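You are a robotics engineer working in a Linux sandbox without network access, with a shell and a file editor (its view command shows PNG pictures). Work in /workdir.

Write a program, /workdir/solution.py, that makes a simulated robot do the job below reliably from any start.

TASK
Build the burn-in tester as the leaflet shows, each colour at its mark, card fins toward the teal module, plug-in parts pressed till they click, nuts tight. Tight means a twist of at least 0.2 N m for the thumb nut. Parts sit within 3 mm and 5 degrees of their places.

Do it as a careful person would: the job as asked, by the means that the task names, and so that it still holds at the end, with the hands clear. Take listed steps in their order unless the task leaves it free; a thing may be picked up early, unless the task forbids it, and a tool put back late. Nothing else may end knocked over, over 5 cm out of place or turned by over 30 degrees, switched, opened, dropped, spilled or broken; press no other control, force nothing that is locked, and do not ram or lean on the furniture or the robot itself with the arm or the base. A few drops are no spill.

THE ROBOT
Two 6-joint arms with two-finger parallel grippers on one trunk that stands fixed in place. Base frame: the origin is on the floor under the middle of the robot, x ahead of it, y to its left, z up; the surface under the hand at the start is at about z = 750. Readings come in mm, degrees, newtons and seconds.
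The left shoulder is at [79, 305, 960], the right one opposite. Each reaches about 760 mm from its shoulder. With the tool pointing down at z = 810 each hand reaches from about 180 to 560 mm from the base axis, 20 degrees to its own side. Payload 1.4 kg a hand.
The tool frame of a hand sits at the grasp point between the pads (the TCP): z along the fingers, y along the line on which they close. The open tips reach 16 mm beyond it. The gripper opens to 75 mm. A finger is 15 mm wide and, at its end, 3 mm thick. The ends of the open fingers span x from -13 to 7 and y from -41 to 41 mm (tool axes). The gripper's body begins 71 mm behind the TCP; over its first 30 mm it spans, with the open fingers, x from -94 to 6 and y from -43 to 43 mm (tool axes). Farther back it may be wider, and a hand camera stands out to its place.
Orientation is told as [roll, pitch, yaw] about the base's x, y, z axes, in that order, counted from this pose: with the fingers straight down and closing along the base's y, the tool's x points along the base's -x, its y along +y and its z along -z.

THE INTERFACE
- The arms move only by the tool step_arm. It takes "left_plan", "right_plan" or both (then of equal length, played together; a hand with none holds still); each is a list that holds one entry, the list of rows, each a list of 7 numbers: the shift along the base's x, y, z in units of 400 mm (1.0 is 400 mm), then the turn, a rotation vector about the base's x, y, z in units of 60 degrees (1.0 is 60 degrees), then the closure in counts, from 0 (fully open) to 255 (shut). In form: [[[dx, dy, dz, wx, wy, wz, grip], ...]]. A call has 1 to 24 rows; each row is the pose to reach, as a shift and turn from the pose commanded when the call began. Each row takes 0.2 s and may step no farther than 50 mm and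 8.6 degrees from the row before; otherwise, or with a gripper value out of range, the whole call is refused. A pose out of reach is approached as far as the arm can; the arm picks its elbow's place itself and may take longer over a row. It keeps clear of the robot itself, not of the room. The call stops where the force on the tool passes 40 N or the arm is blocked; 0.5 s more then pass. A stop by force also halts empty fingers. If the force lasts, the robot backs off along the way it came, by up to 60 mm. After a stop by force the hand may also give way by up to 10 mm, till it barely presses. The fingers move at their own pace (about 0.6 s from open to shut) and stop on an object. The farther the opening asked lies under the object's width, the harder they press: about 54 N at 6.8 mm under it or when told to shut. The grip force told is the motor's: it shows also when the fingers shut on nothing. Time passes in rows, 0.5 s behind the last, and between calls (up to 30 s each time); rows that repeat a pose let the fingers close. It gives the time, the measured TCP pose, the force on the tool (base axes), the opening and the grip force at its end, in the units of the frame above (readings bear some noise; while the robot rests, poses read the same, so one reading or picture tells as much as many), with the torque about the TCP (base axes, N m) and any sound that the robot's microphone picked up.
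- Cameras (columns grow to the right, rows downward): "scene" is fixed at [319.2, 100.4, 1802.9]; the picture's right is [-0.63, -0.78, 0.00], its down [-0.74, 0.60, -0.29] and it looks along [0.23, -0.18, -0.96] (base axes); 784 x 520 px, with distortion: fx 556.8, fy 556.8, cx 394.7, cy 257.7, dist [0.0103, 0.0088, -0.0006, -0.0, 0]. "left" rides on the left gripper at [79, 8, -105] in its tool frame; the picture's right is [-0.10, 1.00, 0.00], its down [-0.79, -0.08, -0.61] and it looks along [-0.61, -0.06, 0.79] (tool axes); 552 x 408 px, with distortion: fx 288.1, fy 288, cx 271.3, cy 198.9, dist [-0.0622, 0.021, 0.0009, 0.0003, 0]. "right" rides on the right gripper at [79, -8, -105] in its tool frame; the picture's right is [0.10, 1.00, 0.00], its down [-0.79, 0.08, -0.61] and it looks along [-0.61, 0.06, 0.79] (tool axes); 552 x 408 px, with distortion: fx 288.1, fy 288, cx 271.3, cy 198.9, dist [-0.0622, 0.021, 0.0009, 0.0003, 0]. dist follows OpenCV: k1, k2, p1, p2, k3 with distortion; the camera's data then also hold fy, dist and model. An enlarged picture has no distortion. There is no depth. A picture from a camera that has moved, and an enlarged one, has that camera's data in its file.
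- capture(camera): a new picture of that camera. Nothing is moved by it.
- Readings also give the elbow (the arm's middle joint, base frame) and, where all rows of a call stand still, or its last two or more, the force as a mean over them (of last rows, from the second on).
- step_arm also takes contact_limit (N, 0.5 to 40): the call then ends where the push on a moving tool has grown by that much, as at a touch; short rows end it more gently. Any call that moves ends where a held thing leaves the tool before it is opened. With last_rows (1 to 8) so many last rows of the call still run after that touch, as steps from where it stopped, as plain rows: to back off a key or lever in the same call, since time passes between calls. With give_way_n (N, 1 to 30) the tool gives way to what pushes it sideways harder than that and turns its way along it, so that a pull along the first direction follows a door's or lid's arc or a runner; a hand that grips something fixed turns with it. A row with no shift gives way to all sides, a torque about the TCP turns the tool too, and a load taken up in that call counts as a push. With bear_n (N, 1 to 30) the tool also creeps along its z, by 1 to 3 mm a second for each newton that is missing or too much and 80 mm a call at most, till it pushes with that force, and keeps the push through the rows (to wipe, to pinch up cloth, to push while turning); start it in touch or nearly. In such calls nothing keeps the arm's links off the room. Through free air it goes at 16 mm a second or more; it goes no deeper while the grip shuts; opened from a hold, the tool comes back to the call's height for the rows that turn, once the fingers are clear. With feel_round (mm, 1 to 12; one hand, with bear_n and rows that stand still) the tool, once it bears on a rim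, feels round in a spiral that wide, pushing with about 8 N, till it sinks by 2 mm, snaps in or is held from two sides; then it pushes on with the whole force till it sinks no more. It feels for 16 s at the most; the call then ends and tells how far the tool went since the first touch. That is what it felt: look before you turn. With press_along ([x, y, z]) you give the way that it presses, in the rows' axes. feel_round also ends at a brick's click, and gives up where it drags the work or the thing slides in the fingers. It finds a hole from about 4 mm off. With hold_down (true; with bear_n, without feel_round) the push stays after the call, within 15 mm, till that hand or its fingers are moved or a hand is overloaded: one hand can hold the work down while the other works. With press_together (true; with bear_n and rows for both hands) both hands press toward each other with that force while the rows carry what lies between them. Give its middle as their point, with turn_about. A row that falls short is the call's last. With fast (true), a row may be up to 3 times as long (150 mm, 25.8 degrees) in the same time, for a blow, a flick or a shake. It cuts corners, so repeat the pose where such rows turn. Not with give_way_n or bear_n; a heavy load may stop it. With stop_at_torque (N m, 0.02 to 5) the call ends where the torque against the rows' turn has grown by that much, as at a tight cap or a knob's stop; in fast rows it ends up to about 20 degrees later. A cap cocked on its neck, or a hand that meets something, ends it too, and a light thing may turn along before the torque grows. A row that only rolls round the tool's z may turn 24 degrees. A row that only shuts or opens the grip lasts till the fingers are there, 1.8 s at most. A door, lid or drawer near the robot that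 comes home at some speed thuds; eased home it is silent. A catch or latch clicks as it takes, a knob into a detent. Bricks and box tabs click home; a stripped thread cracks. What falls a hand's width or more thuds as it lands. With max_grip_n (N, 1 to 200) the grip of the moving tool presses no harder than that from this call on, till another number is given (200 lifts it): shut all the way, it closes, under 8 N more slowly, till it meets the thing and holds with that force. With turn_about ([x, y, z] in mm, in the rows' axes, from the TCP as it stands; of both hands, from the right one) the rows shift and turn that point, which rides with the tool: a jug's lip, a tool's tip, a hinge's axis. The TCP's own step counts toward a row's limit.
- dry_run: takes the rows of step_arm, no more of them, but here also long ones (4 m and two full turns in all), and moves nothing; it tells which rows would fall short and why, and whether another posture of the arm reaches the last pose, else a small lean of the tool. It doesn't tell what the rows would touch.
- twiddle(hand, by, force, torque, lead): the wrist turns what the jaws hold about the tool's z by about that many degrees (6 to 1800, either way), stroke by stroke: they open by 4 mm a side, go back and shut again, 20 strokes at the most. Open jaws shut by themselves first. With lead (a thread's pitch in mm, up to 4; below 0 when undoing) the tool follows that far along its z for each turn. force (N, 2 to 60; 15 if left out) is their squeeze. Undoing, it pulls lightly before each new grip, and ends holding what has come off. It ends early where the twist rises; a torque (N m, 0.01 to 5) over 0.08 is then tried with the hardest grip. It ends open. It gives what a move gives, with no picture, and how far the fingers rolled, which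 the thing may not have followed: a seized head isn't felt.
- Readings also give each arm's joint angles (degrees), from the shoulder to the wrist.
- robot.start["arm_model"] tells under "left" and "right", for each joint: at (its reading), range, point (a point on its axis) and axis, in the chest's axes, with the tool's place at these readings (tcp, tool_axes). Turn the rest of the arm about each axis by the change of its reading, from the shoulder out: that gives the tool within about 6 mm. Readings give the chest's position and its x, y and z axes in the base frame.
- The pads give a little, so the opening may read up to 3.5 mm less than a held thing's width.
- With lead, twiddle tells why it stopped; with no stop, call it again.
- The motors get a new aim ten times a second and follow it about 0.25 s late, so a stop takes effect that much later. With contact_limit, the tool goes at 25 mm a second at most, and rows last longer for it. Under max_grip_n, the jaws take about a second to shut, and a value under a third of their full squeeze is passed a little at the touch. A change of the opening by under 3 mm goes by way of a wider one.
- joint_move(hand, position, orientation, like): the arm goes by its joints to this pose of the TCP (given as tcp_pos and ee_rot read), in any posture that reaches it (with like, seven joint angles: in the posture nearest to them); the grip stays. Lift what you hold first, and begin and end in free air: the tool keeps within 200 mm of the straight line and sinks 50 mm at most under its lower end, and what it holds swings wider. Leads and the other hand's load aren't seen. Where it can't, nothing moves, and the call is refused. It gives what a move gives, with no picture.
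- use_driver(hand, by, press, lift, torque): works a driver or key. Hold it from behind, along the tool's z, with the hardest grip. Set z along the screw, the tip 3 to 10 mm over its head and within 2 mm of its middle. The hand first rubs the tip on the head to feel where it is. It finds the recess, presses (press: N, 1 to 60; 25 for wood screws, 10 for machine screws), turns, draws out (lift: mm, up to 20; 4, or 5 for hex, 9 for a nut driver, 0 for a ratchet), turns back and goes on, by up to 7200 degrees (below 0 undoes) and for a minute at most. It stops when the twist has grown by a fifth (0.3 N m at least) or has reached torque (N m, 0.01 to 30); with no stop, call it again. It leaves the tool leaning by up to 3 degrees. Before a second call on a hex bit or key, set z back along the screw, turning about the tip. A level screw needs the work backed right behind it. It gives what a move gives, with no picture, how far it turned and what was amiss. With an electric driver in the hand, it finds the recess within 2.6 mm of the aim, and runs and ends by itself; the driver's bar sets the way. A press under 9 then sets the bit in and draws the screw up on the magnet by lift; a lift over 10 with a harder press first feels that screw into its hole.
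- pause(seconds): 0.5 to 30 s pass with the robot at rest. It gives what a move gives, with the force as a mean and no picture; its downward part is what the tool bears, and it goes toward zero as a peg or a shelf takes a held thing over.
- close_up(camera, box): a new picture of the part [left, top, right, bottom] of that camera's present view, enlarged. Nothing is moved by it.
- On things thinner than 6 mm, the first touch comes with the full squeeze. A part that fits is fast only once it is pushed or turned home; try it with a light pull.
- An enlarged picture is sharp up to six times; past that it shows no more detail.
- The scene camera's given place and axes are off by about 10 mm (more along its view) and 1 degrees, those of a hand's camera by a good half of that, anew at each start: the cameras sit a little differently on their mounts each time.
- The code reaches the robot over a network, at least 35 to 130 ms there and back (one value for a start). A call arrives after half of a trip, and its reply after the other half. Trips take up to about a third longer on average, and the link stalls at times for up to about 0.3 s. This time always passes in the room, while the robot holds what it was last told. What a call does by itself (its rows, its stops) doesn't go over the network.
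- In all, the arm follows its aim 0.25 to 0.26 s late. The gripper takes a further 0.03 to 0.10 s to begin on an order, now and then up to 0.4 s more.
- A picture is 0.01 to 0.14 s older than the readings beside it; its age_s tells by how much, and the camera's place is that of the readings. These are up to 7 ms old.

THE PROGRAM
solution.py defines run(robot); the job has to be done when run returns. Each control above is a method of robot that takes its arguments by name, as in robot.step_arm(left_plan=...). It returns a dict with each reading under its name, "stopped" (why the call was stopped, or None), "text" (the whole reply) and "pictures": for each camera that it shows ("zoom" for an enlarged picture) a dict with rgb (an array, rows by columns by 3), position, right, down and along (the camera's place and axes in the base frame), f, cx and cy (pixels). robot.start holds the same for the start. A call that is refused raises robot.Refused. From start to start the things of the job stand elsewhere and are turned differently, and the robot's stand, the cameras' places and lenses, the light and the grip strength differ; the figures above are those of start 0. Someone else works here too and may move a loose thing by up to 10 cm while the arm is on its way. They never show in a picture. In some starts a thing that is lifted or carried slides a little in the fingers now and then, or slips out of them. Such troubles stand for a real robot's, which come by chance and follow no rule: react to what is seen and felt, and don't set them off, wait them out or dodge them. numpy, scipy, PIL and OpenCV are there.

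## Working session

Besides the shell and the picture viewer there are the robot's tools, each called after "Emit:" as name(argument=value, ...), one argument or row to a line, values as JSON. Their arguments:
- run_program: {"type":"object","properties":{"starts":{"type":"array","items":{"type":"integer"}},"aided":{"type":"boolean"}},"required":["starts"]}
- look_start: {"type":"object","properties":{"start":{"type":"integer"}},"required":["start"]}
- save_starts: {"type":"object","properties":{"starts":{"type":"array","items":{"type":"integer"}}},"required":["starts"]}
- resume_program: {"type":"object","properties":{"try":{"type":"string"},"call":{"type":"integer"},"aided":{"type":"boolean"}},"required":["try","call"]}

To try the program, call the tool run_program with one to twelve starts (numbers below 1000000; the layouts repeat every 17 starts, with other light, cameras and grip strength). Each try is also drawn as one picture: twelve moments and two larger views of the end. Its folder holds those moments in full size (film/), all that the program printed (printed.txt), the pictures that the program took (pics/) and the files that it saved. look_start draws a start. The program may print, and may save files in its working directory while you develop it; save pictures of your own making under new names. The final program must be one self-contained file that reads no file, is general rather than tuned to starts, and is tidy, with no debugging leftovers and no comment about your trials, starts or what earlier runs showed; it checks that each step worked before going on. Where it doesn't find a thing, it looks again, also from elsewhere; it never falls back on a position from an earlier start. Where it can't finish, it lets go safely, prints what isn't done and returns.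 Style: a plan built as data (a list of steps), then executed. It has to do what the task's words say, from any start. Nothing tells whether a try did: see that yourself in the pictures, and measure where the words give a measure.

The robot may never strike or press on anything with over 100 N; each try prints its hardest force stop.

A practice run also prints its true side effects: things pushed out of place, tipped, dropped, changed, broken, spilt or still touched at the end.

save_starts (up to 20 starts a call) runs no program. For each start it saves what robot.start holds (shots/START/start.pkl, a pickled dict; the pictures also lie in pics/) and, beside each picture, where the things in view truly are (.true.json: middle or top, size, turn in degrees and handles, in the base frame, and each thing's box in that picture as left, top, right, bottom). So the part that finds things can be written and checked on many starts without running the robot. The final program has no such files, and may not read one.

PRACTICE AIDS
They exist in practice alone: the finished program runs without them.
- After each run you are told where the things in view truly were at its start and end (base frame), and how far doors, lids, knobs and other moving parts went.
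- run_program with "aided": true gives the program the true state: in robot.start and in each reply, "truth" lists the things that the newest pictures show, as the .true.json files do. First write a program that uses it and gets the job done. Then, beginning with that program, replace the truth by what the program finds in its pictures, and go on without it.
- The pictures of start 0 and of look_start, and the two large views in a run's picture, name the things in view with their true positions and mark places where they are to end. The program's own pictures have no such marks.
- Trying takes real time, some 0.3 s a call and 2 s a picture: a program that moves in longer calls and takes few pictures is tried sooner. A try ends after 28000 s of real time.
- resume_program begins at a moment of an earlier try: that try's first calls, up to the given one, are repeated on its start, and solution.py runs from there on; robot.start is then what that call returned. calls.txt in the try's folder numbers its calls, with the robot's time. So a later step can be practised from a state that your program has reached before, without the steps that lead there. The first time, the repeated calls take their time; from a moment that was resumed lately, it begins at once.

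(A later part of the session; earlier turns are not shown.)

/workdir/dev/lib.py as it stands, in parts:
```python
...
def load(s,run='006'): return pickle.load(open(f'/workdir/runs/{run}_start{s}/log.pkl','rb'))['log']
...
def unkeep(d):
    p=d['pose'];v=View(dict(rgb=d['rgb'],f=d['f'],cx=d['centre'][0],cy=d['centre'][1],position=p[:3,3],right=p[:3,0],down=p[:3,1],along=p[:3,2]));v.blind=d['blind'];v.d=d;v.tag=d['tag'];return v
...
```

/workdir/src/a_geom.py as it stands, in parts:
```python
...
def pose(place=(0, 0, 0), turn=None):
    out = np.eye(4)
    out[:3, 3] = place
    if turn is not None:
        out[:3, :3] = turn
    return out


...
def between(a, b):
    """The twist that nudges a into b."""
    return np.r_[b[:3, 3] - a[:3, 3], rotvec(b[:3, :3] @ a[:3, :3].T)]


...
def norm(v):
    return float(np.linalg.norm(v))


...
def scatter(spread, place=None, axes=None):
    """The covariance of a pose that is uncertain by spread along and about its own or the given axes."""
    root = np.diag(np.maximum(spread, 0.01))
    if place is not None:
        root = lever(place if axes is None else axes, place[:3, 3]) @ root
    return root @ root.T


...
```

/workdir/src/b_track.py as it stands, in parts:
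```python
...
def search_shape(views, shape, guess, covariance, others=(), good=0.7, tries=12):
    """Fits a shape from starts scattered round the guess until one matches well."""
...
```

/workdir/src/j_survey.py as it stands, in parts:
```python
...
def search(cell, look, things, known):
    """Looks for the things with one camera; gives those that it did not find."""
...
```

```bash
cd /workdir; ls -t dev/*.py | head -8; ls runs | tail -30 | tr '\n' ' '; cat $(ls -t dev/*.py | head -1)
```

```text
dev/h.py
dev/feas3.py
dev/devbuild.py
dev/devlog.py
dev/e.py
dev/w4.py
dev/w5.py
dev/feas2.py
041_start1044 041_start1061 041_start1067 041_start1072 041_start1074 041_start1086 041_start1089 041_start1093 041_start53 041_start54 041_start56 042_start1002 042_start1005 042_start1008 042_start1010 042_start1013 042_start1015 042_start1018 042_start1061 042_start1072 042_start53 043_start1002 043_start1003 043_start1004 043_start1005 043_start1006 043_start1008 043_start1010 043_start1013 043_start1018 from lib import *
import lib,os,re
from lib import _time,_T0
class Proxy:
    """counts calls, writes every call to trace.txt"""
    def __init__(s,robot,n=0): s.r=robot;s.n=n;s.start=robot.start;s.Refused=robot.Refused;s.f=open('trace.txt','w');s.last=robot.start;s.truth=robot.start.get('truth')
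    def __getattr__(s,name):
        if name.startswith('__'): raise AttributeError(name)
        def call(**kw):
            s.n+=1
            if _time.time()-_T0>CAP[0]: raise TimeoutError
            o={k:(v if not k.endswith('_plan') else '%d rows to %s'%(len(v[0]),np.round(np.array(v[0][-1])*(400,400,400,60,60,60,1),1).tolist())) for k,v in kw.items()}
            try: r=getattr(s.r,name)(**kw)
            except Exception as e: s.f.write('%d %s %s REFUSED %s\n'%(s.n,name,o,e));s.f.flush();raise
            t=' | '.join(l for l in r.get('text','').split('\n') if not re.match(r'(left_|right_|chest|time|truth|left joints|right joints|stops so far)',l) and 'centre' not in l)
            h='left' if 'left_plan' in kw or kw.get('hand')=='left' else 'right'
            if h+'_tcp_pos' in r and name not in('capture','close_up'): t='t%.1f %s %s F%s T%s g%s/%s '%(r['time'],r[h+'_tcp_pos'],r[h+'_ee_rot'],r[h+'_contact_force'],r[h+'_torque'],r[h+'_finger_gap'],r[h+'_finger_force'])+t;s.last=r
            else: t=''
            if r.get('truth'): s.truth=r['truth']
            s.f.write('%d %s %s -> %s\n'%(s.n,name,o,t[:700]));s.f.flush();return r
        return call
    def __reduce__(s): return (int,(s.n,))
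def checkpoint(c,name):
    pickle.dump(c,open('ck_%s.pkl'%name,'wb'));log('CHECKPOINT',name,c.robot.n)
def restore(robot,run,name):
    c=pickle.load(open('/workdir/runs/%s/ck_%s.pkl'%(run,name),'rb'));c.robot=Proxy(robot,c.robot)
    for a in c.arms.values(): a.robot=c.robot
    for p,q in zip(c.things,make_kit()):
        for k in('grips','entry','turns','tilts','cue','lies','rescues','twins','core','loose'): setattr(p,k,getattr(q,k))
        for k in('astray','traces','misses'): p.__dict__.setdefault(k,getattr(q,k))
    return c
def go(c,first=0,last=99,skip=(),most=0):
    plan=make_plan()[:last];bad=0
    for n,step in list(enumerate(plan))[first:]:
        if n in skip: continue
        log('#### STEP',n,step.title);checkpoint(c,str(n))
        try: ok=carry_out(c,step)
        except TimeoutError: print('TIME CAP',n,step.title);return
        if not ok:
            checkpoint(c,'fail%d'%n);give_up(c);print('NOT DONE',n,step.title);bad+=1
            if bad>most or n<4: return
    print('done')
class Dropper(Proxy):
    """practice only: opens the fingers for a moment after so many rows"""
    side=None
    def step_arm(s,**kw):
        k=s.side and s.side+'_plan'
        if k in kw:
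            rows=[list(r) for r in kw[k][0]]
            if s.rows<len(rows):
                i=s.rows;rows=rows[:i+3]+[list(rows[min(i+2,len(rows)-1)]) for _ in range(4)];rows=rows[:24]
                for r in rows[i:i+2]: r[6]=s.open
                s.side=None;log('DROP at row',i);r=dict(Proxy.__getattr__(s,'step_arm')(**{**kw,k:[rows]}))
                s.cell.arms[k[:-5]].take(r);r['stopped']='the held thing left the tool';return r
            s.rows-=len(rows)
        return Proxy.__getattr__(s,'step_arm')(**kw)
def arm_drop(c,arm,rows): r=c.robot;r.cell=c;r.side=arm.side;r.rows=rows;r.open=255*(1-min(75,arm.gap+9)/75)
def drop_plan(c,wanted):
    """wanted: {(kind, nth pick of the kind): rows after the grip}"""
    old=lib.take_hold;count={}
    def take(cell,thing,grasp):
        old(cell,thing,grasp);n=count[thing.kind]=count.get(thing.kind,0)+1
        if (thing.kind,n) in wanted: arm_drop(cell,grasp.arm,wanted[thing.kind,n])
    lib.take_hold=take
def which_start(robot):
    f='/workdir/dev/startmap.pkl'
    return pickle.load(open(f,'rb')).get(tuple(np.round(robot.start['right_tcp_pos']+robot.start['left_tcp_pos'],1)))
def truth_near(c,p):
    return [{k:v for k,v in t.items() if k not in('box','size')} for t in c.robot.truth or [] if norm(np.array(t['centre'])-apply(p.pose,p.shape.middle))<25 and p.kind in t['name']]
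```

```bash
cd /workdir; cat > /tmp/pri.py <<'E'
from h import *
import glob,collections
P={'old':(0.5,0.5,2,2,2,1),'new':(0.3,0.3,0.5,4,4,1),'mid':(0.4,0.4,1,4,4,1)}
R=collections.defaultdict(list)
runs=[os.path.basename(r) for r in sorted(glob.glob('/workdir/runs/035_*'))][:7]
rng=np.random.default_rng(0)
for run in runs:
    for f in sorted(glob.glob(f'/workdir/runs/{run}/kept/*.pkl')):
        d=pickle.load(open(f,'rb'))
        if not d['tag'].startswith('seated'): continue
        kind=d['tag'].split()[-1]
        if kind in('nut','bar'): continue
        if kind=='card' and rng.random()<.6: continue
        v=unkeep(d);shape=d['bodies'][0][0];g=d['guess'];oth=d['others']+[d['bodies'][1]]
        ax={'fuse':X,'relay':(X,Y)[rng.integers(2)],'module':X,'fan':Y,'card':X}[kind];sg=rng.choice((-1,1))
        half={'fuse':7,'relay':9,'module':10,'fan':7,'card':1}[kind]
        for tilt in(0,6):
            gg=g@inv(pose((0,0,half*np.radians(tilt)+0),rot(ax*sg*tilt)))
            for k,p in P.items():
                fit=search_shape([v],shape,gg,scatter(p),oth)
                t=between(gg,fit.pose);R[kind,tilt,k].append((norm(t[3:5]),t[2],fit.share))
for k in sorted(R):
    a=np.array(R[k]);print(k,len(a),'tilt',np.percentile(a[:,0],(0,10,50,90,100)).round(1),'z',np.percentile(a[:,1],(0,50,100)).round(1),'share',np.percentile(a[:,2],(0,50)).round(2))
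E
time dev/py /tmp/pri.py
```

```text
('card', 0, 'mid') 16 tilt [0.2 0.4 0.6 1.2 2.1] z [-0.4  0.2  1.2] share [0.82 0.88]
('card', 0, 'new') 16 tilt [0.2 0.3 0.6 1.2 2.1] z [-0.3  0.1  0.7] share [0.82 0.88]
('card', 0, 'old') 16 tilt [0.1 0.4 0.6 1.2 2.2] z [-0.4  0.2  1.4] share [0.82 0.88]
('card', 6, 'mid') 16 tilt [4.2 4.9 5.9 6.3 6.9] z [-0.3  0.3  1.3] share [0.82 0.88]
('card', 6, 'new') 16 tilt [4.2 4.9 5.8 6.3 6.9] z [-0.2  0.2  0.7] share [0.82 0.88]
('card', 6, 'old') 16 tilt [4.1 4.8 5.8 6.3 6.9] z [-0.4  0.3  1.5] share [0.82 0.88]
('fan', 0, 'mid') 12 tilt [0.  0.1 0.4 1.2 1.5] z [-0.1  0.1  0.6] share [0.94 0.98]
('fan', 0, 'new') 12 tilt [0.1 0.1 0.4 1.1 1.6] z [-0.1  0.1  0.5] share [0.94 0.98]
('fan', 0, 'old') 12 tilt [0.1 0.1 0.4 1.1 1.4] z [-0.2  0.1  0.7] share [0.94 0.98]
('fan', 6, 'mid') 12 tilt [4.5 4.9 6.  6.3 6.7] z [0.4 0.8 1.3] share [0.94 0.98]
('fan', 6, 'new') 12 tilt [4.4 4.6 6.1 6.5 6.9] z [0.2 0.7 1.1] share [0.95 0.98]
('fan', 6, 'old') 12 tilt [4.2 4.8 5.7 5.9 6.3] z [0.3 0.9 1.3] share [0.93 0.98]
('fuse', 0, 'mid') 28 tilt [0.2 0.4 1.2 1.9 2.6] z [-0.4 -0.   0.7] share [0.61 0.9 ]
('fuse', 0, 'new') 28 tilt [0.1 0.2 0.8 1.4 2.5] z [-0.3 -0.1  0.4] share [0.65 0.88]
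('fuse', 0, 'old') 28 tilt [0.1 0.2 1.2 1.9 2.4] z [-0.5 -0.1  0.8] share [0.62 0.9 ]
('fuse', 6, 'mid') 28 tilt [ 3.2  5.   5.6  6.4 11.8] z [-1.8  0.4  1.2] share [0.64 0.91]
('fuse', 6, 'new') 28 tilt [3.9 4.8 5.6 6.4 7.5] z [-0.1  0.2  0.8] share [0.62 0.87]
('fuse', 6, 'old') 28 tilt [0.5 4.2 4.9 5.3 5.9] z [-5.3  0.6  2. ] share [0.65 0.94]
('module', 0, 'mid') 12 tilt [0.2 0.7 1.2 1.7 5.2] z [0.2 0.6 1.6] share [0.9  0.98]
('module', 0, 'new') 12 tilt [0.2 0.7 1.2 1.7 4.7] z [0.1 0.5 1.2] share [0.73 0.98]
('module', 0, 'old') 12 tilt [0.2 0.7 1.2 1.7 5.2] z [0.2 0.7 1.9] share [0.9  0.98]
('module', 6, 'mid') 12 tilt [ 4.8  5.5  6.1  6.4 10.7] z [1.1 1.5 2.5] share [0.89 0.98]
('module', 6, 'new') 12 tilt [ 4.8  5.5  6.1  6.4 10.6] z [0.9 1.3 2.1] share [0.84 0.98]
('module', 6, 'old') 12 tilt [ 4.7  5.4  6.   6.3 10.6] z [1.2 1.7 2.9] share [0.89 0.98]
('relay', 0, 'mid') 12 tilt [0.5 0.8 1.6 2.1 2.2] z [0.7 1.  1.3] share [0.99 1.  ]
('relay', 0, 'new') 12 tilt [0.5 0.8 1.6 2.  2.1] z [0.6 0.8 1.2] share [0.99 1.  ]
('relay', 0, 'old') 12 tilt [0.5 0.8 1.6 2.1 2.2] z [0.8 1.1 1.3] share [0.99 1.  ]
('relay', 6, 'mid') 12 tilt [4.3 4.5 6.2 7.6 8.1] z [1.4 1.8 2.2] share [0.99 1.  ]
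('relay', 6, 'new') 12 tilt [4.5 4.6 6.  6.8 7.5] z [1.1 1.4 1.8] share [0.98 1.  ]
('relay', 6, 'old') 12 tilt [4.2 4.4 6.1 7.5 8. ] z [1.6 1.9 2.3] share [0.98 1.  ]
real	1m2.022s
user	1m1.982s
sys	0m0.316s
```

```bash
cd /workdir; cat > /tmp/st.py <<'E'
import glob,re,collections,numpy as np
R=collections.defaultdict(list)
for f in sorted(glob.glob('/workdir/runs/0[34][0-9]_*/log.txt')):
    for l in open(f):
        m=re.search(r'SEATED (.*?) ([\d.]+) \[(.*)\]',l)
        if m: R[m[1].split()[-1]].append((float(m[2]),*map(float,m[3].split()),f.split('/')[-2]))
for k,v in R.items():
    a=np.array([r[:7] for r in v]);print(k,len(a),'share',np.percentile(a[:,0],(0,1,5,50)).round(2),'xy',np.percentile(np.hypot(a[:,1],a[:,2]),(50,95,99,100)).round(1),'z',np.percentile(a[:,3],(0,1,50,99,100)).round(1),'tilt',np.percentile(np.hypot(a[:,4],a[:,5]),(50,95,99,100)).round(1),'yaw',np.percentile(abs(a[:,6]),(50,95,100)).round(1))
    for r in v:
        if r[0]<.5 or np.hypot(r[4],r[5])>3.5 or np.hypot(r[1],r[2])>2.2 or abs(r[3])>2.6: print('    ',r)
E
dev/py /tmp/st.py
```

```text
module 138 share [0.88 0.9  0.92 0.99] xy [0.1 0.4 1.1 1.1] z [0.  0.1 0.5 1.3 1.9] tilt [1.3 2.4 3.1 5.2] yaw [0.2 0.7 1.1]
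     (0.91, -0.8, 0.7, 1.9, 4.4, 2.8, 0.5, '035_start55')
relay 149 share [0.54 0.83 0.92 1.  ] xy [0.3 0.7 0.9 1.4] z [-7.4  0.4  1.   4.2  5.5] tilt [ 1.9  6.6 18.2 20.1] yaw [0.2 0.7 2.3]
     (0.84, 0.5, 0.0, 1.1, 0.1, -3.5, -0.1, '030_start27')
     (0.99, 0.8, -0.1, 1.1, 0.2, -4.3, -0.7, '030_start27')
     (0.99, 0.7, -0.1, 0.8, -0.3, -3.6, -0.6, '030_start28')
     (0.95, 0.5, 0.1, 1.1, 0.4, -3.7, 0.6, '030_start31')
     (1.0, 0.7, -0.1, 2.4, -0.5, 3.9, -0.3, '030_start32')
     (0.94, 0.6, -0.2, 2.0, 0.8, 6.4, -0.7, '030_start32')
     (0.98, 0.3, 0.0, 2.2, -0.6, -8.3, -0.4, '031_start48')
     (1.0, 0.3, 0.0, 1.7, 0.2, 6.7, -0.2, '043_start1003')
     (1.0, 0.3, -0.1, 2.9, -0.3, -13.0, -0.4, '043_start1003')
     (1.0, 0.3, 0.2, 2.5, 0.1, -10.8, 0.1, '043_start1003')
     (1.0, 0.3, -0.1, 1.7, -0.8, 5.0, 0.2, '043_start1004')
     (0.95, 0.3, -0.2, 4.3, -1.5, -19.8, -0.2, '043_start1004')
     (0.54, -0.8, 1.1, -7.4, -3.3, -7.4, -2.3, '043_start1004')
     (1.0, 0.3, -0.0, 1.5, 0.4, 5.3, -0.1, '043_start1006')
     (0.98, 0.3, -0.2, 4.1, -1.2, -20.1, -0.2, '043_start1006')
     (1.0, 0.8, -0.4, 5.5, -0.3, -16.5, 0.2, '043_start1006')
fan 86 share [0.72 0.76 0.92 0.98] xy [0.1 0.5 1.5 1.6] z [-0.7 -0.4  0.1  2.9  3.3] tilt [0.4 1.2 1.5 1.8] yaw [0.2 0.6 1.1]
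     (0.82, -0.0, -0.1, 2.8, -1.1, -0.7, -0.1, '031_start44')
     (0.72, 0.0, -0.1, 3.3, -0.8, 0.5, -0.3, '035_start57')
card 185 share [0.75 0.76 0.79 0.88] xy [0.3 0.5 0.6 0.7] z [-0.7 -0.5  0.1  2.2  3.7] tilt [0.6 1.4 2.  2.3] yaw [0.2 0.6 0.8]
     (0.88, 0.0, 0.3, 3.7, -0.1, -2.0, 0.4, '031_start38')
fuse 189 share [0.47 0.56 0.68 0.93] xy [0.7 1.1 2.2 7.7] z [-8.4 -4.1  0.2  4.   4.8] tilt [1.4 3.  6.3 9. ] yaw [0.3 1.  3. ]
     (0.93, -0.4, -0.6, -6.5, 4.1, -0.9, -0.4, '030_start24')
     (0.86, -0.4, -0.8, -8.4, 2.5, -1.2, 0.4, '031_start48')
     (0.95, -0.5, 0.1, 0.7, -5.9, 0.3, 0.8, '042_start1072')
     (0.9, -0.8, 0.2, 1.7, 3.6, 1.1, -1.2, '043_start1003')
     (0.91, -0.4, 0.9, 4.3, -2.7, 0.3, -0.7, '043_start1003')
     (0.64, -7.6, -1.3, -1.1, 3.6, 4.6, -3.0, '043_start1003')
     (0.98, -0.4, 0.9, 4.0, -3.3, 0.3, -0.6, '043_start1004')
     (0.49, -4.0, -0.7, -1.9, 5.3, -7.3, -0.9, '043_start1004')
     (0.97, -0.5, 1.0, 4.8, -3.1, 1.0, -0.6, '043_start1006')
     (0.47, 1.9, -0.4, -3.8, 0.7, 8.9, -0.1, '043_start1006')
bar 49 share [0.9  0.91 0.95 0.98] xy [0.4 1.  1.3 1.4] z [-2.4 -2.3 -0.8  0.4  0.4] tilt [1.3 2.  2.1 2.1] yaw [0.1 0.4 0.5]
nut 66 share [0.75 0.75 0.78 0.89] xy [0.7 1.2 1.3 1.4] z [-1.1 -0.7  0.7  1.8  1.9] tilt [2.7 4.1 4.5 4.9] yaw [0.1 0.3 0.4]
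     (0.99, 0.7, -0.3, 1.0, -2.7, -3.1, 0.1, '030_start24')
     (0.93, 0.7, -0.1, 1.1, 0.5, -3.7, -0.1, '030_start25')
     (0.94, 0.5, 0.1, 0.9, 2.4, -2.8, 0.0, '030_start28')
     (0.92, 0.8, 0.2, 0.5, -0.3, -3.5, -0.1, '030_start29')
     (0.8, 0.3, -0.9, 0.4, -3.6, 1.3, -0.4, '030_start31')
     (0.93, 0.8, -0.0, 1.0, -0.2, -4.3, -0.2, '030_start33')
     (0.93, 0.8, -0.2, 1.3, 1.2, -3.4, 0.2, '030_start33')
     (0.96, 0.7, -0.3, 1.0, 0.1, -3.9, 0.0, '030_start37')
     (0.95, 0.6, 0.6, 0.5, 3.2, 2.5, 0.1, '031_start42')
     (0.94, 0.7, 0.2, 1.4, 3.0, -2.5, -0.2, '031_start48')
     (0.91, 0.7, -0.3, 0.6, 1.8, -3.2, -0.0, '035_start51')
     (0.83, 0.1, 0.4, 1.3, 2.6, 3.2, -0.3, '035_start52')
     (0.9, 0.7, -0.1, 1.7, 0.5, -4.1, 0.3, '035_start58')
     (0.9, 0.7, -0.3, 0.4, 2.3, -3.3, -0.2, '035_start59')
     (0.95, 0.5, -0.2, 1.2, -4.2, -2.6, 0.2, '035_start60')
     (0.95, 0.5, -0.4, 1.3, -3.4, -2.2, -0.0, '042_start1061')
     (0.91, 0.6, -0.2, 1.2, -3.0, -3.0, -0.1, '042_start53')
     (0.95, -0.3, -0.4, 0.8, 1.0, 4.0, 0.0, '042_start53')
```

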